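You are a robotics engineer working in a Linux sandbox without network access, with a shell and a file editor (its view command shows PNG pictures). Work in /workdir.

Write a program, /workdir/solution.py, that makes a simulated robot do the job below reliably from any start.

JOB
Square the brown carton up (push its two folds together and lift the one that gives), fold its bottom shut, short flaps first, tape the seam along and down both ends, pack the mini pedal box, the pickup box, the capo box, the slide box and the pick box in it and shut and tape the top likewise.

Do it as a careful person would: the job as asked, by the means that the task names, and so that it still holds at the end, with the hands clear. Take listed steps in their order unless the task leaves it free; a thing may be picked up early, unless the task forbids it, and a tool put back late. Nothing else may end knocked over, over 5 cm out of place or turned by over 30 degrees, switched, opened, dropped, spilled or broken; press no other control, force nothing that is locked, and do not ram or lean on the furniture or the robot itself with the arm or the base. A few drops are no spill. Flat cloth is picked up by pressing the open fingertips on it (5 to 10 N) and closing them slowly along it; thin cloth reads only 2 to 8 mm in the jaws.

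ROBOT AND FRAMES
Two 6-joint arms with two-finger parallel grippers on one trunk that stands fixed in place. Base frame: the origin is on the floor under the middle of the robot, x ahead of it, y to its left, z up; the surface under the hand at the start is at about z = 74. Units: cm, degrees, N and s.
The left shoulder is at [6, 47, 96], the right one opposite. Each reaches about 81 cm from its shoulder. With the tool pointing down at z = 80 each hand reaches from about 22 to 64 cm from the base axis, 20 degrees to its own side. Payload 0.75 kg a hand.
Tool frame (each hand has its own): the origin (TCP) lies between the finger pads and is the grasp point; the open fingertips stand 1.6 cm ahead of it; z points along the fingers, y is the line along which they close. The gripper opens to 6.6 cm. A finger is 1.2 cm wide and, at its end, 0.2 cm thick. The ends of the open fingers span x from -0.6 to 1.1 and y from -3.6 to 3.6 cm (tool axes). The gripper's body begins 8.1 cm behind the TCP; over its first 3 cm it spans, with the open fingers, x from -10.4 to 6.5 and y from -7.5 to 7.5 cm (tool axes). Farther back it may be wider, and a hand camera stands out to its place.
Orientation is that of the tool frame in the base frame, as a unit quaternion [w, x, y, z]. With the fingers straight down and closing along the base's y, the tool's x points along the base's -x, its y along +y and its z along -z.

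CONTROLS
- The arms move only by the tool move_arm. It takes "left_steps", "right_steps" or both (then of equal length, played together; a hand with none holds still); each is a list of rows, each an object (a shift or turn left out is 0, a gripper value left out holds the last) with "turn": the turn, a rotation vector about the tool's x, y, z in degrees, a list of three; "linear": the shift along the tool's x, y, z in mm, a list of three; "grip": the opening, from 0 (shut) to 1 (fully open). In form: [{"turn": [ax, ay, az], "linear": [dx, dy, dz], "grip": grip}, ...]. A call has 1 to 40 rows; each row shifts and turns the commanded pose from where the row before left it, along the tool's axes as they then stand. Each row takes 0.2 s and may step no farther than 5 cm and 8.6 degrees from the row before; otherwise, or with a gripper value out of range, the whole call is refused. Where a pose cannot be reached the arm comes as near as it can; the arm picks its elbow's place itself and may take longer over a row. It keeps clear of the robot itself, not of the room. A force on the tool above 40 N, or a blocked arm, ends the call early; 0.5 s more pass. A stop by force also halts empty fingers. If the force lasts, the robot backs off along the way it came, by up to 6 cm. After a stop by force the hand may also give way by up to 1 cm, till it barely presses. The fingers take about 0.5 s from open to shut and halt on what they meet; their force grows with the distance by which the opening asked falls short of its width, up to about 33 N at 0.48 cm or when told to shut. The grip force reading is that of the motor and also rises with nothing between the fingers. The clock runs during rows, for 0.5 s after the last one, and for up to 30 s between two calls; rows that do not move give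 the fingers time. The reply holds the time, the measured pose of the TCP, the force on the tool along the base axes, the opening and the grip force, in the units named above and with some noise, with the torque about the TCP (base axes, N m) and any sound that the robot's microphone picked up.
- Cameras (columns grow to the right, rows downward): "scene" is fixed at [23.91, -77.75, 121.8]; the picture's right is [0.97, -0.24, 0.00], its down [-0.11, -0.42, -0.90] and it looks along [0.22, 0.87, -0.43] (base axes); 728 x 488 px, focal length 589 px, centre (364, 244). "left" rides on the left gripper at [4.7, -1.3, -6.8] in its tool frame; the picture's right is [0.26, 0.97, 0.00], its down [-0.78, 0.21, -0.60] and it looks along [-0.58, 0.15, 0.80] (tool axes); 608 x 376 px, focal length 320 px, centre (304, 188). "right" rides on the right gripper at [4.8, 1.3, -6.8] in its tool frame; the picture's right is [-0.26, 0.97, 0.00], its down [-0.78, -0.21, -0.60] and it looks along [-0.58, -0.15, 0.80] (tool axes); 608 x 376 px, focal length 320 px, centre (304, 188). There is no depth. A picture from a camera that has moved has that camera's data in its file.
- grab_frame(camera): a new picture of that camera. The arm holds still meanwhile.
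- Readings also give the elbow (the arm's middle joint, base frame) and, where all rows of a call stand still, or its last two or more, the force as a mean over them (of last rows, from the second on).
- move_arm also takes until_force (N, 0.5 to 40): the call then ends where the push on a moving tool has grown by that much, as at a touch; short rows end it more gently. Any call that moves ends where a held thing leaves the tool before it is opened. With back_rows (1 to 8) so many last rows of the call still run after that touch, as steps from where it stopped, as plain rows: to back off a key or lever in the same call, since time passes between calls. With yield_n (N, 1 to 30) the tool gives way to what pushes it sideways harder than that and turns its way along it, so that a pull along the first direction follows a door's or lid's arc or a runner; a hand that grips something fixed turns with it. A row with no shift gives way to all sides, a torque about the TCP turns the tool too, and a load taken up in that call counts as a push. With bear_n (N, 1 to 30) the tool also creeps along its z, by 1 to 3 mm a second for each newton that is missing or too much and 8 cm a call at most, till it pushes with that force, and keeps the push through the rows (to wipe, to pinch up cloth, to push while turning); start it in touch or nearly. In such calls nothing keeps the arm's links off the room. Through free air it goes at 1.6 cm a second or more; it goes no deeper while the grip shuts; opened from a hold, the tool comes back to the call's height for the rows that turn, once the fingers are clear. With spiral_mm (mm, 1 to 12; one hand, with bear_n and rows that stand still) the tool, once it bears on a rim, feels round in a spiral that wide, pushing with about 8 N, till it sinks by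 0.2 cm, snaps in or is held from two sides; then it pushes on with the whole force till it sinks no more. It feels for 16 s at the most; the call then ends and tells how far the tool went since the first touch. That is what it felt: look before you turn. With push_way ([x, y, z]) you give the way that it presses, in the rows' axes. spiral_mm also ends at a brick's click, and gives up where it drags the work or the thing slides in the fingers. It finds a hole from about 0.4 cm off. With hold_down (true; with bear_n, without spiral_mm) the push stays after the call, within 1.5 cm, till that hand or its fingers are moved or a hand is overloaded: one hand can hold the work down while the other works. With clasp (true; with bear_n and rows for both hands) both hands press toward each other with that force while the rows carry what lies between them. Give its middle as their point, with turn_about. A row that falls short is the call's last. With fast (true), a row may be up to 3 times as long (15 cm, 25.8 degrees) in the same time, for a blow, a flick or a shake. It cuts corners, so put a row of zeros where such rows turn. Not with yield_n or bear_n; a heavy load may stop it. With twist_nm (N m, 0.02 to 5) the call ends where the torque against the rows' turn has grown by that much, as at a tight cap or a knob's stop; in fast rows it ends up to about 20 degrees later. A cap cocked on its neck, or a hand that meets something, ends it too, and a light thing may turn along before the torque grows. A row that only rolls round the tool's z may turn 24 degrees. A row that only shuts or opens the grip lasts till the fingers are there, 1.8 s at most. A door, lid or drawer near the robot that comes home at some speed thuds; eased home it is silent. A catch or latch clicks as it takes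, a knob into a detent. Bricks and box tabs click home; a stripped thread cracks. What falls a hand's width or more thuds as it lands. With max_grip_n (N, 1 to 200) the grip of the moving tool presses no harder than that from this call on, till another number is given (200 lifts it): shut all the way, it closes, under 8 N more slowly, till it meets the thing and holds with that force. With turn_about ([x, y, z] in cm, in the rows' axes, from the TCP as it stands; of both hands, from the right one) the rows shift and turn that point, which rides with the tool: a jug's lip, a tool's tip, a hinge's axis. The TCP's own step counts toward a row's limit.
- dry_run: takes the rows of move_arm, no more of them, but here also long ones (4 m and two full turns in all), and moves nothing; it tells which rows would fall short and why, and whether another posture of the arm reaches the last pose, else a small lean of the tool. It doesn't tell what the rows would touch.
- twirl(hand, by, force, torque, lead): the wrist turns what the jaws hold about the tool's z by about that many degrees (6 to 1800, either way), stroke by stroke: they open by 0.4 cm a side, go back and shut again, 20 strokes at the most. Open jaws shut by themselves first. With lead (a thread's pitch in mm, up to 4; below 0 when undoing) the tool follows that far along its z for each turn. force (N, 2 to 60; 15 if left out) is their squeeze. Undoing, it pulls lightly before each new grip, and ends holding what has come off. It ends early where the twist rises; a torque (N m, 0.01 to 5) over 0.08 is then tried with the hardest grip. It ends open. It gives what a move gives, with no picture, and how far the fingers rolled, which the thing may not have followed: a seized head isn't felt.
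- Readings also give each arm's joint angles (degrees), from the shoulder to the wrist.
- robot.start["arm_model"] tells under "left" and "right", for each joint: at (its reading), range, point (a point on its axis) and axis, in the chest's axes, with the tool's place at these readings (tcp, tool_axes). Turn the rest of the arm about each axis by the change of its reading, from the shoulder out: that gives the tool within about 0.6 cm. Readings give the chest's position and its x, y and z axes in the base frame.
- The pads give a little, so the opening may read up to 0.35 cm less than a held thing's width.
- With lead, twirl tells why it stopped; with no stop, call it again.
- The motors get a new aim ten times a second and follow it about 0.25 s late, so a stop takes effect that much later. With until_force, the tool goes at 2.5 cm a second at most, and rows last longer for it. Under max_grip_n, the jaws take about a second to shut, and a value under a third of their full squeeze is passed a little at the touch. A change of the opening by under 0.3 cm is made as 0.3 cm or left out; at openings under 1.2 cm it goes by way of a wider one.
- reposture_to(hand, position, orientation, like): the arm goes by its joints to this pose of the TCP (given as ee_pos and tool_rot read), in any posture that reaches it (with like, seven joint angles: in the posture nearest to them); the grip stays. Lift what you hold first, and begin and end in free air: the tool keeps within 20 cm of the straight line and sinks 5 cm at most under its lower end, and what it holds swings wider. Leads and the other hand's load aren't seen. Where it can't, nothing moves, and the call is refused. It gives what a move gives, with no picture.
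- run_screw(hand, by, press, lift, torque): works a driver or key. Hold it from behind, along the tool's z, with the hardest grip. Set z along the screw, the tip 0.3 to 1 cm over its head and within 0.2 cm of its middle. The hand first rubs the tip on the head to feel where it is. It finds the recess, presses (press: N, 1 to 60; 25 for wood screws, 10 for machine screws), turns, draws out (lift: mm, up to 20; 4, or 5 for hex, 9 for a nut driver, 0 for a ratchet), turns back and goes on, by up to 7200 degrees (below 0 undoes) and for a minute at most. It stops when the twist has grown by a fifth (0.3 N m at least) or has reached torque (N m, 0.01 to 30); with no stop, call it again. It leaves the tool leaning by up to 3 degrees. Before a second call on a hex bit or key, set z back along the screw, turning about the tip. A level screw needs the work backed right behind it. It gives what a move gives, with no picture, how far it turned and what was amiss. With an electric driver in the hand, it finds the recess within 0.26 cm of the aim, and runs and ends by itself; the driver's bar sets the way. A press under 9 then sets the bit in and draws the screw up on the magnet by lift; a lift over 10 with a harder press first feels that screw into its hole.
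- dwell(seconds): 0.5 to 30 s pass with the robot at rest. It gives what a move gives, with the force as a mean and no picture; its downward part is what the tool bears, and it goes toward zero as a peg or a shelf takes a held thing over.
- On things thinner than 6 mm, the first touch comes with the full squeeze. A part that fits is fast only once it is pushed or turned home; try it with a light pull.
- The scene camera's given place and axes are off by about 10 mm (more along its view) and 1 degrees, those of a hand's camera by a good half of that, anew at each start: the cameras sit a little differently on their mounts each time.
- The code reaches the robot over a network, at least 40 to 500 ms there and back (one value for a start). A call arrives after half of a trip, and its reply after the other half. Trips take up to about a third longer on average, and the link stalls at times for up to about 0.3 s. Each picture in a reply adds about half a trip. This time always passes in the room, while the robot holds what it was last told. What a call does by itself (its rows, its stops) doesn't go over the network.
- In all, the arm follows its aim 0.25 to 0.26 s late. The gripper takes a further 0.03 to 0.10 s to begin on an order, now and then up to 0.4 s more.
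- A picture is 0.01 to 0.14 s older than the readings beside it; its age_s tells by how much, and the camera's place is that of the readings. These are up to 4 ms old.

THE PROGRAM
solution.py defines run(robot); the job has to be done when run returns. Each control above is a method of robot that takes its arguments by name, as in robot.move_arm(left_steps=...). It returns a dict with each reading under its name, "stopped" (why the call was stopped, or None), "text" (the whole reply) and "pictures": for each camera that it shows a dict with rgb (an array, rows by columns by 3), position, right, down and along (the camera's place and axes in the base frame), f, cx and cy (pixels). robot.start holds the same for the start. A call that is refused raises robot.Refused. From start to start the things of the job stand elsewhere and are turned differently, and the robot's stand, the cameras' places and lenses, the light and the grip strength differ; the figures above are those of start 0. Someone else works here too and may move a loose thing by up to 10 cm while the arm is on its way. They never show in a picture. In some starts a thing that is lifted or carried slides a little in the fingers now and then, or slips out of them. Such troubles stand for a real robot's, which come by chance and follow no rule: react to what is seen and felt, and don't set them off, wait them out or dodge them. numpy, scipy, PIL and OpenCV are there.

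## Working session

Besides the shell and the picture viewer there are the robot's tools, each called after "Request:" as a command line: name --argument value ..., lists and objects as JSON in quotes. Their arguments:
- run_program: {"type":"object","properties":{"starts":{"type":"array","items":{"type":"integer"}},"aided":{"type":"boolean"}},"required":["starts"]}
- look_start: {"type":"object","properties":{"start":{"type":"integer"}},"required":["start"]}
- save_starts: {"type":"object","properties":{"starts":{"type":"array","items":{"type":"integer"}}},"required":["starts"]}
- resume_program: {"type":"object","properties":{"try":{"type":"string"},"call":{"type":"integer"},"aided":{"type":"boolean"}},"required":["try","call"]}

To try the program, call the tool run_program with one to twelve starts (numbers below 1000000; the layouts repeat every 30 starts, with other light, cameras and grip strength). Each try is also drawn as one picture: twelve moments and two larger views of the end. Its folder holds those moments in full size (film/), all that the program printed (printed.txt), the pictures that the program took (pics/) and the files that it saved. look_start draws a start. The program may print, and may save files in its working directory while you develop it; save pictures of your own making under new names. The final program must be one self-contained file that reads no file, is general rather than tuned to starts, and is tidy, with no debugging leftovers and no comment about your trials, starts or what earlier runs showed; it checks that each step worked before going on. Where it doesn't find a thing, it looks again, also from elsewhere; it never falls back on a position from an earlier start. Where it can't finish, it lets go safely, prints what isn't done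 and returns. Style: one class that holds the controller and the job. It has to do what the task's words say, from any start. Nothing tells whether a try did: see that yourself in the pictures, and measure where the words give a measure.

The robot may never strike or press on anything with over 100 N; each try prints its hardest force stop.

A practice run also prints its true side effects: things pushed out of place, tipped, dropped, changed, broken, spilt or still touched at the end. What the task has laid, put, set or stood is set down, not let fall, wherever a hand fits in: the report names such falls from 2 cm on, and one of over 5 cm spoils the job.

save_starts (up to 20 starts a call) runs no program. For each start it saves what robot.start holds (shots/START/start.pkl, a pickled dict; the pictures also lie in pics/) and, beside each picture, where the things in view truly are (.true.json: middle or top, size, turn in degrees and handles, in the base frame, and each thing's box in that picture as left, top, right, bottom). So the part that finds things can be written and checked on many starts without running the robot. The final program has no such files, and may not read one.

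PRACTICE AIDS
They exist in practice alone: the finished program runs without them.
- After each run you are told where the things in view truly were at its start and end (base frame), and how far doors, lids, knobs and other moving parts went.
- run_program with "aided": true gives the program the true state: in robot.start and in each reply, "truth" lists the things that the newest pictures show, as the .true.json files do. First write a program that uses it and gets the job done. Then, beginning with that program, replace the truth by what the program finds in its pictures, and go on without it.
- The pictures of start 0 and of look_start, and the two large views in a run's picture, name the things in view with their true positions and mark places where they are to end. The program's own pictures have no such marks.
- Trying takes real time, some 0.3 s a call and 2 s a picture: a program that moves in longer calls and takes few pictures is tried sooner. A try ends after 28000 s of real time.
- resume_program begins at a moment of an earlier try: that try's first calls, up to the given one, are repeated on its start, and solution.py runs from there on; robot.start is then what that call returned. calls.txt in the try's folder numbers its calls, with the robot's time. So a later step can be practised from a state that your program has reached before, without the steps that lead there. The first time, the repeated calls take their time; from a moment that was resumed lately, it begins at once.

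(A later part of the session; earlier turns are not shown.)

```bash
cd /workdir && sed -n 820,968p solution.py
```

```text
             for step in likely_shifts(shots, moved(frame, solid), around, origin(frame), 2, 10, 0.33)]
    return max(found, key=lambda frame: evidence(shots, moved(frame, solid), around))


def white_balance(shots, points):
    """The gains that undo a camera's colour cast, from its pictures of points on the card."""
    seen = [CARD_TINT]
    for shot in shots:
        pixels = project(shot, points)
        rgb = looked_up(np.moveaxis(shot.rgb, -1, 0), pixels[looked_up(shot.free, pixels) > 0], slice(None)).T
        rgb = rgb[(rgb.min(1) > 30) & (rgb.max(1) < 250)]
        seen.append(rgb / rgb[:, 1:2])
    return CARD_TINT / np.median(np.vstack(seen), 0)


def tints(shot, *colours):
    """Where a picture shows one of the colours, with any print on them."""
    mask = np.any([tinted(shot, colour) for colour in colours], 0).astype(np.uint8)
    return cv2.morphologyEx(mask, cv2.MORPH_CLOSE, np.ones((7, 7))) * shot.free


def colour_share(shots, colours, points):
    """For each point, the share of the pictures showing it that have one of the colours there."""
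    votes, views = np.zeros((2,) + points.shape[:-1])
    for shot in shots:
        pixels = project(shot, points)
        votes, views = votes + looked_up(tints(shot, *colours), pixels), views + looked_up(shot.free, pixels)
    return (votes / np.maximum(views, 1)).astype(np.float32)


def shows_colour(shots, colour, part):
    """Whether the pictures have a colour on most of what they show of a block's top."""
    frame, half = part
    points = apply(frame, np.hstack(grid(np.linspace(-0.9, 0.9, 15), (-0.6, 0, 0.6), (1,))) * half)
    shown = np.any([looked_up(shot.free, project(shot, points)) for shot in shots], 0)
    return colour_share(shots, [colour], points).sum() >= 0.7 * shown.sum()


def raster(half):
    return np.stack(np.meshgrid(*[np.arange(-half, half + 0.1, 0.5)] * 2, [0], indexing='ij'), -1)[:, :, 0]


def coloured_places(shots, colours, patch, top, centre, reach, around):
    """The free level frames within reach of a centre where a solid's footprint best fits a patch of colour above them."""
    places, window = raster(reach + 16) + centre, raster(int(norm(outline(patch)).max()) + 3)
    share, yaws, fits = colour_share(shots, colours, places + vec(0, 0, top)), np.arange(0, 360, 8), []
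    for yaw in yaws:
        gap = distance(window, moved(turn('z', yaw), patch))
        inside, about = gap <= 0, (gap > 0.6) & (gap < 2)
        fits.append(cv2.filter2D(share, -1, inside / inside.sum() - about / about.sum())[32:-32, 32:-32])
    best, yaw, places, found = np.max(fits, 0), yaws[np.argmax(fits, 0)], places[32:-32, 32:-32], []
    best[distance(places, around) <= 0] = 0
    while len(found) < 3 and best.max() > 0.15:
        at = np.unravel_index(best.argmax(), best.shape)
        found.append(stand(*places[at], yaw[at]))
        best[norm(places - places[at]) < 4] = 0
    return found


def find_coloured(shots, colours, patch, edges, top, guess, reach, around):
    """The level frame of a thing at a guessed one or within reach of it, or None.

    It is told by its edges, and by a patch of colour that lies `top` above its frame. Glare may turn
    that pale in some pictures, so the patch is sought in all of them together and in the newest alone.
    """
    starts = [guess] + [place for views in (shots, shots[-1:])[:len(shots)]
                        for place in coloured_places(views, colours, patch, top, origin(guess), reach, around)]
    inside, best, found = raster(16)[distance(raster(16), patch) <= 0] + vec(0, 0, top), 0, None
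    for start in starts:
        frame = fit_level(shots, edges, start, around)
        like = likeness(shots, moved(frame, edges), around)
        full, pale = (colour_share(shots, tones, apply(frame, inside)).mean()
                      for tones in (colours, [(hue, spread, 0.15) for hue, spread, _ in colours]))
        score = like + (full + pale) / 10
        if like > 0.18 and pale > 0.15 and score > max(best, 0.27) and distance(origin(frame)[None], around)[0] > 0:
            best, found = score, frame
    return found


def find_box(shots, name, guess, reach, around):
    solid = box_solid(name)
    frame = find_coloured(shots, [BOXES[name].colour], solid, solid, BOXES[name].size[2] / 2, guess, reach, around)
    return None if frame is None else frame @ turn('z', 180 * (frame[:2, 0] @ guess[:2, 0] < 0))


def find_gun(shots, guess, reach, around):
    return find_coloured(shots, [RED], GUN_RED, GUN_EDGES, 2, guess, reach, around)


def find_grip(shots, tool):
    """The tool's frame on the gun that it holds, or None."""
    def grip(x, y, z, slant, skew):
        return shift(x, y, z) @ gun_grip(GUN_DROOP + slant, skew)

    def edges(*values):
        return moved(tool @ invert(grip(*values)), GUN_EDGES)

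    tried = np.hstack(grid(np.arange(-4, 4.1, 0.5), (0,), np.arange(-2.5, 2.6, 0.5), np.arange(-16, 17, 2), (0,)))
    values = refine(shots, edges, tried[evidence(shots, edges(*tried.T), []).argmax()], (0.3, 0.15, 0.3, 1.5, 0.8), [])
    return grip(*values) if likeness(shots, edges(*values), []) > 0.15 else None


def find_tray(shots, guess):
    return find_coloured(shots, [TRAY_BLUE] + [kind.colour for kind in BOXES.values()], TRAY, TRAY, 1, guess, 28, [])


def find_leaflet(shots, points):
    """The leaflet's foot: roughly from the points that lie on its sheet, and then from the sheet's edges."""
    points = points[(points[:, 2] > TABLE + 5) & (points[:, 2] < TABLE + 27) & (norm(points[:, :2] - (65, -10)) < 55)]
    if len(points) < 15:
        return None
    x, yaw = grid(np.arange(35, 85, 0.5), np.arange(-30, 31.0))
    feet = (turn('z', yaw) @ shift(x, 0, TABLE))[:, 0]
    on_sheet = np.abs(apply(invert(feet @ SHEET), points)[..., 2]) < 0.5
    best = on_sheet.sum(1).argmax()
    foot = feet[best] @ shift(0, np.median(apply(invert(feet[best]), points[on_sheet[best]])[:, 1]))
    feet = foot @ shift(0, np.arange(-16, 16, 0.25))
    foot = fit_level(shots, LEAFLET_EDGES, feet[evidence(shots, moved(feet, LEAFLET_EDGES), []).argmax()], [])
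    return foot if on_sheet[best].sum() >= 15 else None


def table_edge(shots, lines, length):
    """Which of these frames lies along an edge of the table with its y; the first if the pictures show none."""
    score = evidence(shots, [block(lines, 0, length, 0)], PLATFORM)
    return origin(lines[score.argmax() if score.max() > 25 else 0])


def taped_cells(shots, carton):
    """For places up one end, along the seam and down the other end: 1 if taped, -1 if bare, 0 if not seen."""
    end = HALF_LENGTH + CARD
    places = carton.frame @ join(shift(end, 0, TOP - vec(3.2, 1.3)) @ turn('y', 90), shift(np.arange(10, -11, -2.0), 0, TOP),
                                 shift(-end, 0, TOP - vec(1.3, 3.2)) @ turn('y', -90))
    along, across = grid((-0.3, 0, 0.3), (-4.2, -3.6, -1.3, -0.8, 0.8, 1.3, 3.6, 4.2))
    points, strip = apply(places, np.c_[along, across, 0 * along]), np.abs(across[:, 0]) < 2
    warmer, weight = np.zeros((2, len(places)))
    for shot in shots:
        light, pixels = np.log(cv2.blur(shot.rgb, (3, 3)).astype(np.float32) + 5), project(shot, points)
        warmth = looked_up(light[..., 0] - light[..., 2], pixels)
        facing = (unit(origin(shot.camera) - origin(places)) * places[:, :3, 2]).sum(1)
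        seen = looked_up(shot.free, pixels).all(1) * np.maximum(facing - 0.2, 0)
        warmer, weight = warmer + seen * (np.median(warmth[:, strip], 1) - np.median(warmth[:, ~strip], 1)), weight + seen
    return np.sign(warmer - 0.2 * weight)

# How many balls of a hand may touch the work, and the clearance beyond which more is of no use.
TIP_BALLS, AMPLE = 16, 2.0
# How many candidate moves of each hand are paired up, and how often a step of the job is tried.
SHORTLIST, TRIES = 16, 14
```

```bash
cd /workdir && sed -n 968,1348p solution.py
```

```text
def Move(pose, choices, course, opening, cost=0.0):
    """What a hand is to do: pose(*choices, *course) gives a path of tool frames for each choice."""
    return SimpleNamespace(pose=pose, choices=choices, course=course, opening=opening, cost=cost)


def at(poses, *course):
    """Each hand's frames for points of its course."""
    return {hand: pose(*course) for hand, pose in poses.items()}


def worth(room):
    """What so much clearance or slack is worth to the planner."""
    return np.minimum(room, AMPLE) + 10 * np.clip(room - 0.5, -0.5, 0)


class CartonPacker:
    """The controller of the two arms, and the job."""

    def __init__(self, robot):
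        self.robot = robot
        self.reading = robot.start
        self.errors = {hand: np.zeros(12) for hand in HANDS}
        self.gains = {hand: np.ones(3) for hand in HANDS}
        self.mount = {hand: invert(read_tool(hand, robot.start)) @ read_camera(robot.start['pictures'][hand])
                      for hand in HANDS}
        self.command = {hand: read_tool(hand, robot.start) for hand in HANDS}
        self.aim = {hand: self.joints(hand) for hand in HANDS}
        self.drive = {hand: np.zeros(6) for hand in HANDS}
        self.opening = {hand: OPEN for hand in HANDS}
        # The hand that holds something; and of what it carries the names, the shape, and how to put it back.
        self.holder = self.load = None
        self.carton = self.gun = self.tray = self.leaflet = self.table = None
        self.gun_home = self.gun_in_hand = None
        self.boxes, self.toppled, self.doubted, self.cramped = {}, set(), {}, []
        self.taped, self.squeezes, self.passes, self.setbacks = set(), 0, 0, 0

    # ------------------------------------------------------------ the controller

    def joints(self, hand):
        """The true joint angles, from the last reading."""
        coarse, fine = read_joints(hand, self.reading), inverse(hand, read_tool(hand, self.reading))
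        return (fine if np.abs(fine - coarse).max() < 0.3 else coarse) + self.errors[hand][:6]

    def tool(self, hand):
        return forward(hand, self.joints(hand))

    def aimed(self, hand):
        return forward(hand, self.aim[hand])

    def behind(self, hand):
        """How far the tool stays from where it is aimed."""
        return norm(origin(self.tool(hand)) - origin(self.aimed(hand)))

    def width(self, hand):
        return self.reading[hand + '_grip_width']

    def command_for(self, hand, q, drive):
        """The frame to command so that the soft joints come to rest at q."""
        return forward(hand, q - self.errors[hand][:6] + lag(q, drive))

    def rows(self, hand, track):
        """Rows of move_arm along a track of joint angles, each with the state that it leads to."""
        command, q, drive = self.command[hand], self.aim[hand], self.drive[hand]
        for goal in track:
            drive, q = np.clip(drive + (goal - q) / 0.15, -1, 1), goal
            step = step_between(command, self.command_for(hand, q, drive))
            step[:3] *= min(1, 4.95 / (norm(step[:3]) + 1e-9))
            step[3:] *= min(1, 8.5 / (norm(step[3:]) + 1e-9))
            command = command @ step_frame(step)
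            yield {'linear': (step[:3] * 10).tolist(), 'turn': step[3:].tolist()}, (command, q, drive)

    def play(self, tracks, openings=None, rest=0, free=False, **feel):
        """Runs joint tracks of equal length, and then `rest` rows that stand still.

        After a move through free air the commanded frames are reckoned anew from the readings.
        """
        openings = dict(openings or {})
        count = max([len(track) for track in tracks.values()], default=0)
        tracks = {hand: list(tracks.get(hand, [self.aim[hand]] * count)) for hand in {*tracks, *openings}}
        for hand, track in tracks.items():
            track += [track[-1] if track else self.aim[hand]] * rest
        self.opening.update(openings)
        if openings.get(self.holder):
            self.holder = self.load = None
        done, count = 0, count + rest
        while done < count:
            steps = {hand: list(self.rows(hand, track[done:done + 40])) for hand, track in tracks.items()}
            for hand, opening in openings.items():
                steps[hand][0][0]['grip'] = min(1.0, opening / OPEN)
            openings = {}
            try:
                self.reading = self.robot.move_arm(**{hand + '_steps': [row for row, _ in steps[hand]] for hand in steps}, **feel)
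            except self.robot.Refused as refusal:
                raise Trouble(f'a move was refused: {refusal}') from refusal
            stop, played = self.reading['stopped'], min(40, count - done)
            row = re.search(r'row (\d+)', stop or '')
            played = max(1, min(played, int(row.group(1)))) if row else played
            for hand in steps:
                self.command[hand], self.aim[hand], self.drive[hand] = steps[hand][played - 1][1]
            done += played
            if self.holder and self.width(self.holder) < 0.1:
                stop, self.holder, self.load = f'what the {self.holder} hand held has slipped out', None, None
            if stop:
                self.command = {hand: read_tool(hand, self.reading) for hand in HANDS}
                if 'left the tool' in stop:
                    count += 1
                    for track in tracks.values():
                        track.append(track[-1])
                    continue
            elif 'out of reach' in self.reading['text']:
                stop = 'a hand fell short of its aim'
                self.command.update({hand: read_tool(hand, self.reading) for hand in tracks})
            if stop:
                for hand in HANDS:
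                    self.aim[hand], self.drive[hand] = self.joints(hand), np.zeros(6)
                raise Trouble(stop)
        if free:
            for hand in tracks:
                self.command[hand] = self.command_for(hand, self.joints(hand), self.drive[hand])

    def follow(self, paths, step=1.2, swing=6.0, **options):
        """Takes the tools together through their waypoints, at most `step` cm and `swing` degrees a row."""
        paths = {hand: join(self.aimed(hand), path) for hand, path in paths.items()}
        stations, shares = np.linspace(0, 1, max(len(path) for path in paths.values())), []
        for start, end in zip(stations, stations[1:]):
            legs = [step_between(part_way(path, start), part_way(path, end)) for path in paths.values()]
            count = int(max(max(norm(leg[:3]) / step, norm(leg[3:]) / swing) for leg in legs) + 0.999) or 1
            shares += list(np.linspace(start, end, count + 1)[1:])
        frames = {hand: [part_way(path, share) for share in shares] for hand, path in paths.items()}
        for hand in paths:
            if slack(hand, np.array(frames[hand])) < -0.15:
                raise Trouble(f'the {hand} arm cannot follow its path')
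        self.play({hand: inverse(hand, np.array(frames[hand])) for hand in paths}, **options)

    def grip(self, **openings):
        self.play({}, openings, rest=3)

    def holds(self, hand, widths):
        return max(min(widths) - 0.5, 0.1) < self.width(hand) < max(widths) + 0.5

    def take_hold(self, hand, what, widths, *legs):
        """Brings the open fingers round a thing, leg by leg, and shuts them."""
        opening = self.opening[hand]
        for leg in legs:
            self.follow({hand: leg}, step=1.5, rest=1)
            if self.behind(hand) > 0.9:
                raise Trouble(f'a finger has run into {what}')
        self.grip(**{hand: 0})
        if not self.holds(hand, widths):
            self.grip(**{hand: opening})
            raise Trouble(f'{what} is not between the fingers')
        self.holder = hand

    def carry(self, names, solid, put_back):
        """Takes note of a thing that goes with the holding hand, given in the tool's frame."""
        self.load = SimpleNamespace(names=names, solid=solid, points=outline(solid, 4), put_back=put_back)

    def wait(self, seconds):
        self.reading = self.robot.dwell(seconds=seconds)

    def picture(self, hand):
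        """A new picture of a hand's camera, with the frames of the tool and the camera."""
        picture = self.robot.grab_frame(camera=hand)['pictures'][hand]
        coarse, fine = read_joints(hand, self.reading), inverse(hand, read_camera(picture) @ invert(self.mount[hand]))
        shot = SimpleNamespace(hand=hand, rgb=picture['rgb'], focal=picture['f'], mount=self.mount[hand],
                               centre=vec(picture['cx'], picture['cy']) - 0.5, opening=self.width(hand),
                               joints=fine if np.abs(fine - coarse).max() < 1 else coarse)
        self.correct(shot)
        other = OTHER[hand]
        shot.free, shot.edges = free_view(shot, *arm_balls(other, self.joints(other), hand_balls(other, self.width(other)))), None
        return shot

    def correct(self, shot):
        """Applies to a picture what is known of the errors of its arm and its camera."""
        shot.gains = self.gains[shot.hand]
        shot.tool = forward(shot.hand, shot.joints + self.errors[shot.hand][:6])
        shot.camera = camera_frame(shot, self.errors[shot.hand])

    # ------------------------------------------------------------ the planner

    def solids(self):
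        """What stands about, by name."""
        solids = {'table': [block(shift(60, 0, TABLE - 10), 200, 300, 20)], 'platform': PLATFORM}
        for name, frame, solid in (('gun', self.gun, GUN_HEAD), ('handle', self.gun, GUN_HANDLE),
                                   ('tray', self.tray, TRAY), ('leaflet', self.leaflet, LEAFLET)):
            if frame is not None:
                solids[name] = moved(frame, solid)
        if self.carton is not None:
            solids['carton'] = carton_solid(self.carton)
        solids.update({name: moved(frame, box_solid(name)) for name, frame in self.boxes.items()})
        return {name: solid for name, solid in solids.items() if not self.load or name not in self.load.names}

    @property
    def packed(self):
        """The boxes that are in the carton."""
        return [name for name, frame in self.boxes.items() if self.carton.lower[0] == 90
                and (np.abs(origin(invert(self.carton.frame) @ frame)) < (HALF_LENGTH, HALF_WIDTH, 9)).all()]

    @property
    def daring(self):
        """Grows as a step fails again and again; plans then stray from the usual choice, and cut it finer."""
        return np.clip(self.setbacks - 1, 0, 4)

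    @property
    def least_room(self):
        """The clearance that a plan needs; the balls that stand for a hand are a little larger than it."""
        return 0.1 - 0.2 * self.daring

    def around(self, *skip):
        return [part for name, solid in self.solids().items() if name not in skip for part in solid]

    def balls(self, hand, opening=None, skip=()):
        """The balls of a hand, with the points of what it carries."""
        balls = hand_balls(hand, self.opening[hand] if opening is None else opening)
        if self.load and hand == self.holder and self.load.names[0] not in skip:
            return np.vstack([balls, np.pad(self.load.points, ((0, 0), (0, 1)))])
        return balls

    @staticmethod
    def clearance(hand, q, balls, solids):
        """How far an arm keeps from the solids, and from those that only its fingertips may touch."""
        centres, radii = arm_balls(hand, q, balls)
        low, high = centres.reshape(-1, 3).min(0), centres.reshape(-1, 3).max(0)
        nearest = np.full(q.shape[:-1], 9.0)
        for solid, first in zip(solids, (0, TIP_BALLS)):
            near = [(frame, half) for frame, half in solid
                    if norm(origin(frame) - np.clip(origin(frame), low, high)).min() < norm(half) + 8]
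            nearest = np.minimum(nearest, (distance(centres[..., first:, :], near) - radii[first:]).min(-1))
        return nearest

    @staticmethod
    def apart(q, balls):
        """How far the two arms and their loads keep from each other, less the room that the robot insists on for each arm."""
        (a, radii_a), (b, radii_b) = (arm_balls(hand, q[hand], balls[hand]) for hand in HANDS)
        radii_a, radii_b = (radii + (radii > 0) for radii in (radii_a, radii_b))
        squares = (a * a).sum(-1)[..., None] + (b * b).sum(-1)[..., None, :] - 2 * a @ np.swapaxes(b, -1, -2)
        return (np.sqrt(np.maximum(squares, 0)) - radii_a[:, None] - radii_b).min((-1, -2))

    def judge(self, hand, paths, opening, cost, mind_other, touch=(), skip=(), **instead):
        """The best candidate paths: for each its score, the least clearance or slack that it leaves, and its index.

        The fingertips may touch the solids named in `touch`, those in `skip` do not count, and
        further arguments replace solids by name. Hopeless candidates are not looked at closely.
        """
        solids = {name: solid for name, solid in {**self.solids(), **instead}.items() if name not in skip}
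        groups = [[part for name in solids if (name in touch) == touched for part in solids[name]]
                  for touched in (False, True)]
        balls, other = self.balls(hand, opening, skip), OTHER[hand]
        cost = np.ravel(cost) + 0.5 * self.daring * np.random.default_rng(self.setbacks).random(len(paths))
        rooms, best = slack(hand, paths), []
        rooms = np.minimum(rooms, 8 * rooms)
        for batch in np.array_split(np.argsort(cost - worth(rooms)), len(paths) * paths.shape[1] // 400 + 1):
            if not len(batch) or len(best) == SHORTLIST and worth(rooms[batch[0]]) - cost[batch[0]] < max(best[-1][0], -25):
                break
            q = inverse(hand, paths[batch])
            room = self.clearance(hand, q, balls, groups)
            if mind_other:
                room = np.minimum(room, self.apart({hand: q, other: self.aim[other]}, {hand: balls, other: self.balls(other)}))
            room = np.minimum(room.min(-1), rooms[batch])
            best = sorted(best + list(zip(worth(room) - cost[batch], room, batch)), reverse=True)[:SHORTLIST]
        return best

    def weigh(self, moves, mind_other=True, **options):
        """The best choice for the move of one hand, or for those of both together, and the room that it leaves."""
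        paths = {hand: move.pose(*move.choices, *move.course) for hand, move in moves.items()}
        ranked = [self.judge(hand, paths[hand], move.opening, move.cost, mind_other and len(moves) == 1, **options)
                  for hand, move in moves.items()]
        balls = {hand: self.balls(hand, move.opening) for hand, move in moves.items()}
        best = SimpleNamespace(score=-np.inf)
        for entries in itertools.product(*ranked):
            scores, rooms, indices = zip(*entries)
            if sum(scores) > best.score:
                q = {hand: inverse(hand, paths[hand][i]) for hand, i in zip(moves, indices)}
                gap = self.apart(q, balls).min() if len(moves) == 2 else AMPLE
                score = sum(scores) + worth(gap + 1) - AMPLE + min(worth(gap), 0)
                if score > best.score:
                    best = SimpleNamespace(score=score, room=min(*rooms, gap), poses={
                        hand: partial(move.pose, *[column[i] for column in move.choices])
                        for (hand, move), i in zip(moves.items(), indices)})
        return best

    def plan(self, purpose, *variants, **options):
        """For each hand, the function from points of its course to frames, in the best of the variants."""
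        best = max((self.weigh(moves, **options) for moves in variants), key=lambda found: found.score)
        if best.room < self.least_room:
            raise NoRoom(f'there is no room to {purpose}')
        return best.poses

    @staticmethod
    def joint_track(hand, stations, step=3.6, swing=7.5):
        """Joint angles from station to station, so close that each makes a row."""
        track = []
        for start, goal in zip(stations, stations[1:]):
            tools = forward(hand, start + (goal - start) * np.linspace(0, 1, 9)[:, None])
            change = invert(tools[:-1]) @ tools[1:]
            turned = np.degrees(np.arccos(np.clip(np.trace(change, axis1=1, axis2=2) / 2 - 1, -1, 1)))
            count = int(max(8 * norm(origin(change)).max() / step, 8 * turned.max() / swing,
                            np.abs(goal - start).max() / 9)) + 1
            track += list(start + (goal - start) * np.arange(1, count + 1)[:, None] / count)
        return np.array(track)

    def route(self, hand, goal, balls, other_q):
        """A clear track to a goal, by way of raised poses where need be, or None."""
        start, solids, other, legs = self.aim[hand], [self.around()], OTHER[hand], {}

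        def room(q):
            return np.minimum(self.clearance(hand, q, balls, solids),
                              self.apart({hand: q, other: other_q}, {hand: balls, other: self.balls(other)}))

        def stations(q):
            up, back, inward = grid((0, 7, 15, 26), (0, 8), (0, 12))
            home = unit((SHOULDER[hand] + vec(20, 0, 0) - origin(forward(hand, q))) * vec(1, 1, 0))
            tools = shift(inward * home[0], inward * home[1], up) @ forward(hand, q) @ shift(0, 0, -back)
            return [q] + list(inverse(hand, tools[1:][slack(hand, tools[1:]) > 0])[:, 0])

        def clear(a, b):
            key = (*a, *b)
            if key not in legs:
                track = self.joint_track(hand, [a, b], 2.0, 5.0)
                places = origin(forward(hand, track))
                need = np.minimum.reduce([np.full(len(track), 2.5)] + [
                    level + norm(places - place) / 6 for level, place in ends])
                legs[key] = (room(track) >= need).all()
            return legs[key]

        ends = [(room(q) - 0.4, origin(forward(hand, q))) for q in (start, goal)]
        ways = [[start, a, b, goal] for a in stations(start) for b in stations(goal)]
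        ways += [[start, a, REST[hand], b, goal] for _, a, b, _ in ways]
        for way in sorted(ways, key=lambda way: norm(np.diff(way, axis=0) * vec(2, 2, 1.5, 1, 1, 0.7)).sum()):
            way = [start] + [b for a, b in zip(way, way[1:]) if b is not a]
            if all(clear(a, b) for a, b in zip(way, way[1:])):
                return self.joint_track(hand, way)
        return None

    def travel(self, goals, openings=None, rest=0):
        """Takes the hands through free air to frames or to joint angles, together where they can."""
        goals = {hand: goal if goal.ndim == 1 else inverse(hand, goal) for hand, goal in goals.items()}
        balls = {hand: self.balls(hand, max(self.opening[hand], (openings or {}).get(hand, 0))) for hand in HANDS}
        for order in itertools.permutations(goals):
            where, tracks = dict(self.aim), {}
            for hand in order:
                tracks[hand] = self.route(hand, goals[hand], balls[hand], where[OTHER[hand]])
                if tracks[hand] is None:
                    break
                where[hand] = goals[hand]
            else:
                count = max(len(track) for track in tracks.values())
                even = {hand: track[np.minimum(np.arange(count), len(track) - 1)] for hand, track in tracks.items()}
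                gaps = self.apart({**self.aim, **even}, balls)
                if len(tracks) == 1 or gaps.min() > min(3, gaps[-1] - 0.2):
                    return self.play(even, openings, rest, free=True)
                for hand in order:
                    self.play({hand: tracks[hand]}, openings if hand == order[0] else None, rest, free=True)
                return None
        raise Trouble('there is no clear way for the ' + ' and '.join(goals) + ' hand')

    def park(self, *hands):
        self.travel({hand: REST[hand] for hand in hands})

    def back_off(self, hand):
        """Draws a hand straight away from whatever it is near."""
        def room(paths):
            q, balls = {**self.aim, hand: inverse(hand, paths)}, {each: self.balls(each) for each in HANDS}
            return np.minimum(self.clearance(hand, q[hand], balls[hand], [self.around()]), self.apart(q, balls))

        self.aim[hand] = self.joints(hand)
        self.command[hand] = self.command_for(hand, self.aim[hand], self.drive[hand])
        back, aside, bearing, up = grid((0, 4, 10), (0, 4), range(0, 360, 45), (0, 4, 10))
        back, aside, up = (length * vec(0.1, 0.3, 0.6, 1) for length in (back, aside, up))
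        paths = shift(aside * cos(bearing), aside * sin(bearing), up) @ self.tool(hand) @ shift(0, 0, -back)
        score = np.minimum(room(paths), 4).sum(1) + 20 * np.minimum(slack(hand, paths), 0) - (back + 2 * aside + up)[:, -1] / 40
        self.follow({hand: paths[score.argmax()]}, step=1.5, free=True)

    def begin(self, poses, opening, *course):
        """Takes the hands through free air to a point of their course at the carton, and sees that it is still there."""
        self.travel({hand: path[0] for hand, path in at(poses, *course).items()}, dict.fromkeys(poses, opening), rest=1)
        self.check_carton([self.picture(hand) for hand in poses])

    # ------------------------------------------------------------ looking
```

```bash
cd /workdir && sed -n 1348,1555p solution.py; cat dev/mock.py; cat dev/harness.py
```

```text
    def calibrate(self):
        """Surveys the table, and finds the errors of the arms' readings from what the pictures have in common."""
        shots = []
        for pair in SURVEY:
            self.travel({hand: vec(*q) for hand, q in zip(HANDS, pair)}, rest=1)
            shots += [self.picture(hand) for hand in HANDS]
        found = [features(shot) for shot in shots]
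        for rough, blur in ((True, 20), (False, 2)):
            errors, points = adjust_bundle(shots, self.errors, *feature_tracks(shots, found, rough), blur)
            for hand in HANDS:
                self.aim[hand] = self.aim[hand] + (errors[hand] - self.errors[hand])[:6]
            self.errors = errors
            for shot in shots:
                self.correct(shot)
        return shots, points

    def balance_colours(self, shots):
        """Finds each camera's colour cast from its pictures of the flat carton."""
        card = raster(8) + origin(self.carton.frame)
        self.gains = {hand: white_balance([shot for shot in shots if shot.hand == hand], card) for hand in HANDS}
        for shot in shots:
            self.correct(shot)

    def survey(self):
        """Finds everything on the table, searching outward from the middle of the area where it may be."""
        shots, points = self.calibrate()
        away, yaw = grid(np.arange(0, 1, 0.005), np.arange(-2, 2.1, 0.5))
        self.table = SimpleNamespace(near=table_edge(shots, stand(15 + 20 * away, -15, TABLE, yaw)[:, 0], 90)[0],
                                     right=table_edge(shots, stand(45, 55 * away - 100, TABLE, 90 + yaw)[:, 0], 36)[1])
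        self.leaflet = find_leaflet(shots, points)
        self.carton = lying_carton(stand(38, -16, TABLE, -90), 2)
        self.carton = self.search('the carton', partial(self.find_carton, reach=24, swing=32), self.carton.frame, shots)
        self.balance_colours(shots)
        self.gun = stand(42, -55, GUN_MIDDLE, 0)
        self.look_at_gun(shots)
        middle = shift(46, 20, TABLE)
        with suppress(Trouble):
            self.tray = self.search('the tray', partial(find_tray, guess=middle), middle, shots, ('left',))
        for name, kind in BOXES.items():
            self.boxes[name] = middle @ shift(0, 0, TRAY_FLOOR - TABLE + kind.size[2] / 2)
            self.look_at_box(name, shots)

    def look_at(self, place, hands, span=40, slants=(25, 40), faces=None, unlike=()):
        """Pictures of a place, from poses near to where the hands are.

        `faces` gives for each hand the normal of a face that it is to see; `unlike` are pictures not to take again.
        """
        moves = {}
        for hand in hands:
            def pose(bearing, slant, roll, reach, mount=self.mount[hand]):
                camera = shift(*place) @ lean(bearing, slant) @ turn('z', roll) @ turn('x', -7) @ shift(0, 0, -reach)
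                return camera @ invert(mount)

            choices = grid(range(0, 360, 20), slants, range(0, 360, 30), (span, 1.2 * span))
            tools = pose(*choices)
            eyes = origin(tools @ self.mount[hand])
            cost = norm(inverse(hand, tools) - self.aim[hand]) / 200 + choices[3] / span
            cost += sum(np.maximum(1 - norm(eyes - origin(shot.camera)) / 20, 0) for shot in unlike)
            cost += 2 * (1 - unit(eyes - place) @ faces[hand]) if faces else 0
            moves[hand] = Move(pose, choices, (), OPEN, cost)
        poses = self.plan('look', moves)
        self.travel({hand: poses[hand]()[0] for hand in hands}, dict.fromkeys(hands, OPEN), rest=1)
        return [self.picture(hand) for hand in hands]

    def search(self, what, find, guess, shots=(), first=HANDS, **view):
        """What `find` makes of the pictures at hand, or of new ones: of a guessed place, and then of the whole table."""
        found = find(shots) if shots else None
        shots, free = [], [hand for hand in HANDS if hand != self.holder]
        places = origin(guess), vec(38, -18, TABLE), vec(42, 12, TABLE), vec(42, -50, TABLE)
        looks = [(origin(guess), [hand for hand in first if hand in free])]
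        looks += [(place, [hand]) for place in places for hand in free]
        for place, hands in looks:
            if found is not None:
                break
            with suppress(NoRoom):
                shots = shots + self.look_at(place, hands, unlike=shots, **view)
                found = find(shots)
        if found is None:
            raise Trouble(f'{what} is not to be found')
        return found

    def carton_guesses(self, reach, swing):
        """What may have become of the carton, the likeliest first, with how far to search about each."""
        carton = self.carton
        yield carton, reach, swing
        shut = 90 in (carton.lower[0], carton.upper[0])
        if lying(carton) and not shut:
            for shear in (2, 30, 60, 90):
                yield lying_carton(ground_of(carton), shear), reach, swing
        x, y, _ = origin(carton.frame)
        ends = dict(upper=[0] * 4, lower=[90] * 4) if shut and not self.packed else dict(upper=carton.upper, lower=carton.lower)
        yield new_carton(stand(x, y, ON_BOTTOM if shut else ON_FLAPS, 0), **ends), 20, 90
        yield changed(lying_carton(stand(x, y, TABLE, -90), 90), **ends), 20, 90
        if shut and not self.packed:
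            yield new_carton(stand(x, y, ON_FLAPS, -30), upper=[90] * 4), 20, 90

    def find_carton(self, shots, reach=12, swing=24):
        around, fits = self.around('carton', *self.packed), []
        for guess, *extent in self.carton_guesses(reach, swing):
            fits.append(fit_carton(shots, guess, around, *extent))
            if likeness(shots, carton_solid(fits[-1]), around) > 0.2:
                return fits[-1]
        return fits[0] if rocked_likeness(shots, fits[0], around) > 0.26 else None

    def look_at_carton(self):
        self.place_carton(self.search('the carton', self.find_carton, self.carton.frame))

    def place_carton(self, carton):
        """Takes note of the carton's new state; the packed boxes have gone along with it."""
        for name in self.packed:
            self.boxes[name] = carton.frame @ invert(self.carton.frame) @ self.boxes[name]
        self.carton = carton

    def confirm(self, what, frame, agrees):
        """Stops if a glance does not agree with a thing's place, unless a good look has just settled that very doubt."""
        doubted = self.doubted.pop(what, None)
        if not agrees and (doubted is None or norm(origin(doubted) - origin(frame)) > 0.7):
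            self.doubted[what] = frame
            raise Trouble(f'{what} seems to have moved')

    def check_carton(self, shots):
        """Sees that pictures from close by agree with the carton's place."""
        shots = [halved(shot) for shot in shots]
        around = self.around('carton') + (moved(self.tool(self.holder), self.load.solid) if self.load else [])
        pivot = origin(ground_of(self.carton) if lying(self.carton) else self.carton.frame)
        steps = [vec(0, 0, 0)] + likely_shifts(shots, carton_solid(self.carton), around, pivot, 11, 8)
        found = [fit_walls(shots, self.carton, around, step) for step in steps]
        borne, shown = np.array([agreement(shots, carton_solid(carton), around) for carton in found]).T
        away = np.array([norm(origin(carton.frame) - origin(self.carton.frame)) > 1.3 for carton in found])
        self.confirm('the carton', self.carton.frame,
                     shown[0] < 150 or (borne * ~away).max() > max(0.1 * shown[0], 0.7 * (borne * away).max()))

    def look_at_tape(self, end):
        """Sees whether the tape runs up one end, along the seam and down the other end.

        Glare can hide the tape; so each further pass of the gun excuses one place that still looks bare.
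        """
        shots = []
        self.look_at_gun()
        for _ in range(3):
            along, up = self.carton.frame[:3, 0], vec(0, 0, 1)
            shots += self.look_at(origin(self.carton.frame) + 3 * up, HANDS, slants=(30, 42, 54), unlike=shots,
                                  faces={'left': unit(up - along), 'right': unit(up + along)})
            self.place_carton(self.search('the carton', self.find_carton, self.carton.frame, shots))
            cells = taped_cells(shots, self.carton)
            if cells.min() > 0:
                break
        self.carton = self.with_flaps((0, 2), 90 if (cells[2:-2] > 0).sum() > 3 else 53)
        if (cells < 0).sum() < self.passes:
            self.taped.add(end)
            self.passes = 0

    def look_at_gun(self, shots=()):
        def find(shots):
            return find_gun(shots, self.gun, 45, self.around('gun', 'handle'))

        self.gun = self.search('the tape gun', find, self.gun, shots, ('right',), span=36, slants=(10, 25))

    def look_at_held_gun(self):
        """Shows the gun to the left camera, to find how it sits in the fingers."""
        def show(x, y, z, bearing, pitch):
            return stand(x, y, z, bearing) @ turn('y', pitch) @ invert(self.gun_in_hand)

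        choices = grid((38, 44), (-30, -38), (103, 110), (0, 20, 40), (10, 30))
        show = self.plan('show the tape gun', {'right': Move(show, choices, (), 2.2, choices[2] / 20 - choices[1] / 40)})['right']
        self.travel({'right': show()[0]}, rest=1)
        gun, shots = self.tool('right') @ self.gun_in_hand, [self.picture('right')]
        faces = {'left': gun[:3, :3] @ vec(0, 0.6, 0.8)}
        for _ in range(3):
            shots += self.look_at(origin(gun @ shift(4)), ('left',), 32, (25, 40, 55), faces, shots)
            grip = find_grip(shots, self.tool('right'))
            if grip is not None:
                self.carry_gun(invert(grip))
                return
        raise Trouble('the tape gun does not sit well in the fingers')

    def find_box(self, shots, name, reach):
        """A box within reach of where it was: on the tray, on the table or in the carton."""
        around, height = self.around(name, 'tray'), BOXES[name].size[2] / 2
        around.append(block(shift(self.table.near - 10, 0, TABLE), 21, 300, 6))
        frame = find_box(shots, name, self.boxes[name], reach, around)
        if frame is None:
            lowered = shift(0, 0, TRAY_FLOOR + height - self.boxes[name][2, 3]) @ self.boxes[name]
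            frame = find_box(shots, name, lowered, reach, around)
        if frame is None:
            return None
        drop = np.arange(0, frame[2, 3] + 1 - TABLE, 0.02)
        under = self.around(name, *[other for other in BOXES if name not in self.packed or other not in self.packed])
        floor = frame[2, 3] + 0.6 - drop[np.argmax(distance(origin(shift(0, 0, 0.6 - drop) @ frame), under) < 0)]
        return fit_level(shots, box_solid(name), shift(0, 0, floor + height - frame[2, 3]) @ frame, around)

    def look_at_box(self, name, shots=()):
        first = ('left' if self.boxes[name][1, 3] > -8 else 'right',)
        self.boxes[name] = self.search(f'the {name}', partial(self.find_box, name=name, reach=55), self.boxes[name],
                                       shots, first, span=34, slants=(0, 12, 25))

    def check_box(self, name, shots):
        """Finds a box exactly, in pictures from close by."""
        frame = self.find_box(shots, name, 10)
        there = frame is not None and norm(step_between(self.boxes[name], frame) / (1, 1, 1, 6, 6, 6)) < 2.5
        self.confirm(f'the {name}', self.boxes[name], there)
        if there:
            self.boxes[name] = frame

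    # ------------------------------------------------------------ squaring the carton up

    @staticmethod
import sys
for f in ('src/a_geom','src/b_things','src/c_vision','src/c_w_fit'): exec(compile(open(f'/workdir/{f}.py').read(),f,'exec'))
import glob
exec(compile(''.join(open(f).read() for f in sorted(glob.glob('/workdir/src/[d-y]_*.py'))),'cls','exec'))
for f in ('dev/truth','dev/layouts'): exec(compile(open(f'/workdir/{f}.py').read(),f,'exec'))
import time, traceback
np.set_printoptions(precision=1, suppress=True, linewidth=200)
FROM = ([x[2:] for x in sys.argv if x.startswith('f=')] + [''])[0]
class Fake:
    Refused = RuntimeError
    def __init__(s, n):
        s.start = pickle.load(open(f'/workdir/shots/{n}/start.pkl', 'rb')); s.time = 0
class Mock(CartonPacker):
    """no physics: the hands are where they are aimed"""
    def joints(s, hand): return s.aim[hand] if hasattr(s, 'aim') else read_joints(hand, s.reading)
    def play(s, tracks, openings=None, rest=0, free=False, **feel):
        if (openings or {}).get(s.holder): s.holder = s.load = None
        s.opening.update(openings or {}); s.robot.time += .2 * (max([len(t) for t in tracks.values()], default=0) + rest) + .8
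        for h, t in tracks.items(): s.aim[h] = t[-1]
    def wait(s, t): s.robot.time += t
    def width(s, hand): return 2
    def picture(s, hand): return SimpleNamespace(camera=s.tool(hand) @ s.mount[hand])
    def note(s, *a): pass
    def open_folds(s, *a):
        s.reading = {'right_finger_force': 2}; super().open_folds(*a); return True
    def tool(s, h): return s.aimed(h)
    def command_for(s, *a): return None
    def behind(s, h): return 0
    def look_at_carton(s): s.look_at(origin(s.carton.frame), HANDS)
    def look_at_gun(s): s.look_at(origin(s.gun), ('right',), span=36, slants=(10, 25))
    def look_at_box(s, name): s.look_at(origin(s.boxes[name]), ('left' if s.boxes[name][1, 3] > -8 else 'right',), span=34, slants=(0, 12, 25))
    def look_at_tape(s, end): s.taped.add(end)
    def check_carton(s, *a): pass
    check_box = check_carton
    def roll_over(s, normal, *points): s.roll(*points)
    def holds(s, hand, w): return True
    def weigh(s, moves, **o):
        b = super().weigh(moves, **o); b.moves, b.o = moves, o; s.last.append(b); return b
    def explain(s, b):
        o = dict(b.o); o.pop('mind_other', 0); touch, skip = o.pop('touch', ()), o.pop('skip', ()); S = {k: v for k, v in {**s.solids(), **o}.items() if k not in skip}; out = []; Q = {}; B = {}
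        for h, m in b.moves.items():
            P = b.poses[h](*m.course); P = P.reshape(-1, 4, 4); q = Q[h] = inverse(h, P); B[h] = s.balls(h, m.opening); c, r = arm_balls(h, q, B[h])
            sl = [slack(h, P[i:i + 1]) for i in range(len(P))]; i = np.argmin(sl); L = [(sl[i], f'slack@{i}{q[i].round().astype(int).tolist()}'.replace(' ', ''))]
            for k, v in S.items():
                f = TIP_BALLS * (k in touch); d = distance(c[:, f:], v) - r[f:]; i, n = np.unravel_index(d.argmin(), d.shape); L.append((d.min(), f'{k}@{i}b{n + f}'))
            out += [f'{h[0]}:{t}={v:.1f}' for v, t in sorted(L)[:3] if v < 1]
        for h in HANDS: Q.setdefault(h, s.aim[h]); B.setdefault(h, s.balls(h))
        g = np.ravel(s.apart(Q, B)); return ' {' + ' '.join(out) + (f' apart@{g.argmin()}={g.min():.1f}' if g.min() < 1 else '') + '}'
    def plan(s, purpose, *v, **o):
        s.last = []
        try: return super().plan(purpose, *v, **o)
        finally:
            b = max(s.last, key=lambda x: x.score)
            if purpose != 'look' or b.room < .1: s.rooms.append(f'{s.step}:{b.room:.1f}' + (str([[round(float(np.ravel(a)[0]), 1) for a in [y for x in p.args for y in (x.args if isinstance(x, partial) else [x])] if not callable(a) and np.size(a) == 1] for p in b.poses.values()]).replace(' ', '').replace('.0', '') if s.verbose else '') + (s.explain(b) if b.room < (.6 if s.verbose else .1) else ''))
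shows_colour = lambda *a: True
find_grip = lambda *a: USUAL_GRIP
exec([x for x in open('/workdir/dev/harness.py').read().split('\n\n') if 'def short' in x][0].split("def log(*a): print(*a, file=open('log.txt', 'a'))")[1])
def trial(n, verbose=False, until=None, cls=Mock):
    j = cls(Fake(n)); w = layout(n); j.rooms = []; j.last = []; j.verbose = verbose; t0 = time.time()
    for k in ('carton', 'gun', 'tray', 'leaflet', 'boxes'): setattr(j, k, getattr(w, k))
    j.table = SimpleNamespace(near=w.table[0], right=w.gun[1, 3] - 32)
    j.aim = {h: vec(*q) for h, q in zip(HANDS, SURVEY[-1])}; end = 'ok'
    try:
        for aim, reached, action, look in j.steps():
            j.step = name = short(aim); k = 0
            while not reached():
                action(); look(); k += 1
                if name in ('stand', 'square', 'turn', 'tow'): j.rooms.append(pose_text(j.carton.frame))
                if k > 6: raise Trouble('loops')
            if k > {'square': 2, 'turn': 3, 'pickup': 3}.get(name, 2 if aim.startswith('pack') else 1): end += f' {name}x{k}'
            if name == until: break
    except Trouble as e: end = f'TROUBLE {j.step}: {e} {[x.lineno for x in traceback.extract_tb(e.__traceback__)][1:]}'
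    R = j.rooms[max([0] + [i for i, r in enumerate(j.rooms) if r.startswith(FROM)][:1]):]
    if not verbose: R = [r for r in R if r[0] != '(' and ('{' in r and end != 'ok' and r is R[-1] or .1 <= float(r.split(':')[1].split()[0]) < .45 and r.count("tape") < 9)]
    print(n, end, f'{j.robot.time:.0f}s cpu{time.time() - t0:.0f}', *R, flush=True); return j
if __name__ == '__main__':
    a = sys.argv[1:]; v = '-v' in a; until = [x[2:] for x in a if x.startswith('u=')]
    for n in [int(x) for x in a if x.isdigit()] or range(30): trial(n, v, until[0] if until else None)

# ---------------------------------------------------------------- practice only: harness (truth is only logged)
import os, pickle, glob, json, time, traceback
np.set_printoptions(precision=1, suppress=True, linewidth=200)
START = int(os.getcwd().split('start')[-1]) if 'start' in os.getcwd() else 0
def log(*a): print(*a, file=open('log.txt', 'a'))
def short(aim):
    for k, v in (('square', 'square'), ('stand the', 'stand'), ('turn the', 'turn'), ('raise the', 'tow'), ('put the', 'home')):
        if aim.startswith(k): return v
    w = aim.split(); two = '2' * ('top' in w)
    return w[-2] if w[0] == 'pack' else 'tape' + two if w[0] == 'tape' else w[2] + two

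class Spy:
    def __init__(s, robot): s.robot = robot; s.start = robot.start; s.Refused = robot.Refused; s.n = 0; s.truth = []; s.heard = []; s.log = []; s.time = 0; s.moves = []
    def __getattr__(s, name):
        def call(**k):
            o = getattr(s.robot, name)(**k); s.n += 1; s.time = o.get('time_s', s.time)
            if name != 'grab_frame': s.moves.append((s.n, name, k, {a: b for a, b in o.items() if a not in ('pictures', 'truth')}))
            if name == 'grab_frame': s.truth.append(o.get('truth'))
            s.heard += [l[7:] for l in o.get('text', '').split('\n') if l.startswith('heard')]
            if o.get('stopped'): log('  STOP', s.n, o['stopped'][:150])
            return o
        return call

class Dev(CartonPacker):
    NOTES = (); step = 'survey'; UNTIL = None; marks = ''
    def picture(s, hand):
        shot = super().picture(hand); shot.call = s.robot.n; shot.truth = s.robot.truth[-1]; shot.step = s.step
        shot.state = {k: getattr(s, k, None) for k in ('carton', 'gun', 'gun_in_hand', 'tray', 'leaflet')}; shot.state['boxes'] = dict(s.boxes)
        shot.state['q'] = {h: s.joints(h) for h in HANDS}; shot.state['width'] = {h: s.width(h) for h in HANDS}; shot.state['load'] = s.load and s.load.solid
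        s.robot.log.append(changed(shot, rgb=None, free=None)); s.kept.append((s.robot.log[-1], shot)) if s.step == 'survey' else None
        return shot
    def latest(s, n=4): return merge_truth(s.robot.truth[-(n if s.step != 'survey' else 40):])
    def off(s, a, b, period=360): return '(%.1f,%.1f,%.1f,%.0f)' % (*(origin(a) - origin(b)), wrap(yaw_of(a) - yaw_of(b), period))
    def note(s, *a):
        n, T = s.robot.n, s.latest(); heard, s.robot.heard = s.robot.heard, []; heard = ' '.join(h[:34] for h in heard)
        if a[0] == 'carton':
            c = true_carton(T, a[1]); return log(n, s.step, 'see', carton_text(a[1]), 'like %.2f' % likeness(a[2], carton_solid(a[1]), s.around('carton', *s.packed)), 'TRUE', c and carton_text(c), heard)
        if a[0] == 'check':
            c = true_carton(s.latest(2), s.carton); return log(n, s.step, 'check', *[np.round(x).astype(int) for x in a[1:]], c and s.off(s.carton.frame, c.frame), heard)
        if a[0] == 'gun': return log(n, s.step, 'gun', pose_text(s.gun), 'red tape gun' in T and s.off(s.gun, true_frame(T['red tape gun'])), heard)
        if a[0] in ('box', 'close'):
            f = s.boxes[a[1]] if a[0] == 'box' else a[2]
            return log(n, s.step, a[0], a[1], f is not None and pose_text(f), a[1] in T and (s.off(f, true_frame(T[a[1]]), 180) if f is not None else 'T' + pose_text(true_frame(T[a[1]]))), a[1] in T and 't%d' % T[a[1]]['tilt'], heard)
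        if a[0] == 'grip':
            g = invert(s.gun_in_hand); t = 'red tape gun' in T and s.true_grip(T['red tape gun'])
            return log(n, s.step, 'grip', *[f'{origin(x)} phi{atan(x[0, 2], -x[2, 2]):.1f}' for x in (g, t) if x is not False], s.width('right'), heard)
        if a[0] == 'cells': print(' ', s.step, a[1])
        c = None
        if s.NOTES == 'all' or a[0] in s.NOTES:
            s.robot.grab_frame(camera='scene'); T = s.latest(1); c = true_carton(T, s.carton)
            if 'red tape gun' in T and s.load and 'gun' in s.load.names and c is not None:
                g = s.true_grip(T['red tape gun']); R = invert(c.frame) @ s.tool('right') @ invert(g) @ ROLLER
                a = a + ('roller', origin(R) - vec(0, 0, TOP), 'e%.0f phi%.0f' % (atan(-R[2, 0], R[0, 0]), atan(g[0, 2], -g[2, 2])))
        err = [(origin(s.tool(h)) - origin(s.aimed(h))).round(1).tolist() for h in HANDS]
        log(n, s.step, *[np.round(np.array(x) * 1.0, 2).tolist() if not isinstance(x, str) else x for x in a], 'e', *err, 'F', *[[round(x) for x in s.reading[h + '_wrist_force']] for h in HANDS], carton_text(c) if c else '', heard)
    def true_grip(s, t):
        tool = s.tool('right'); c = vec(*t['centre']); w = tool[:3, :3].T @ (c - t['handles'][0])
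        gy = vec(0, np.sign(w[1]), 0); gx = unit(w * vec(1, 0, 1)); G = shift(*c); G[:3, :3] = tool[:3, :3] @ np.c_[gx, gy, np.cross(gx, gy)]
        return invert(G) @ tool
    def survey(s):
        if s.step != 'survey': return
        s.kept = []; super().survey(); T = s.latest()
        for a, b in s.kept: a.camera, a.tool = b.camera, b.tool
        s.kept = None
        log('table', s.table, 'leaflet', s.leaflet is not None and pose_text(s.leaflet), 'carton leaflet' in T and pose_text(true_leaflet(T['carton leaflet'])),
            'tray', s.tray is not None and pose_text(s.tray), 'blue order tray' in T and pose_text(true_tray(T['blue order tray'])))
    def withdraw(s): log(s.robot.n, s.step, 'WITHDRAW', traceback.format_exc().strip().split('\n')[-1][:150]); super().withdraw()
    def attempt(s, aim, *rest):
        name = short(aim)
        if getattr(s, 'skip_to', None) not in (None, name): return
        if s.step == s.UNTIL: raise Trouble('enough')
        if getattr(s, 'skip_to', None) is None:
            s.wait(.5); d = {k: v for k, v in s.__dict__.items() if k != 'robot'}; d['reading'] = {k: v for k, v in s.reading.items() if k not in ('pictures', 'truth')}
            pickle.dump({**d, 'call': s.robot.n, 'skip_to': name}, open(f'ck_{name}.pkl', 'wb')); s.marks += f' {name}:{s.robot.n}'
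        s.skip_to, s.step = None, name; super().attempt(aim, *rest)

def practise(robot, cls):
    spy = Spy(robot); j = cls(spy) if robot.start['time_s'] == 0 else cls.__new__(cls); t0 = time.time()
    if robot.start['time_s'] > 0:
        for f in sorted(glob.glob(f'/workdir/runs/*_start{START}/ck_*.pkl'))[::-1]:
            d = pickle.load(open(f, 'rb'))
            if abs(d['reading']['time_s'] - robot.start['time_s']) < .3 and norm(vec(*d['reading']['right_ee_pos']) - robot.start['right_ee_pos']) < .1: break
        else: raise RuntimeError('no checkpoint')
        spy.n = d.pop('call'); j.__dict__.update(d); j.robot = spy; j.step = 'resumed'; j.marks = ''; print('resumed', f)
    try: j.do_job()
    finally:
        log(j.marks); print(j.marks.split()[-1:], 'end %.0f s, real %.0f, cpu %.0f' % (spy.time, time.time() - t0, time.process_time()))
        pickle.dump(spy.log, open('shots.pkl', 'wb')); pickle.dump(({a: b for a, b in robot.start.items() if a not in ('pictures', 'truth')}, spy.moves, j.errors), open('moves.pkl', 'wb'))
```

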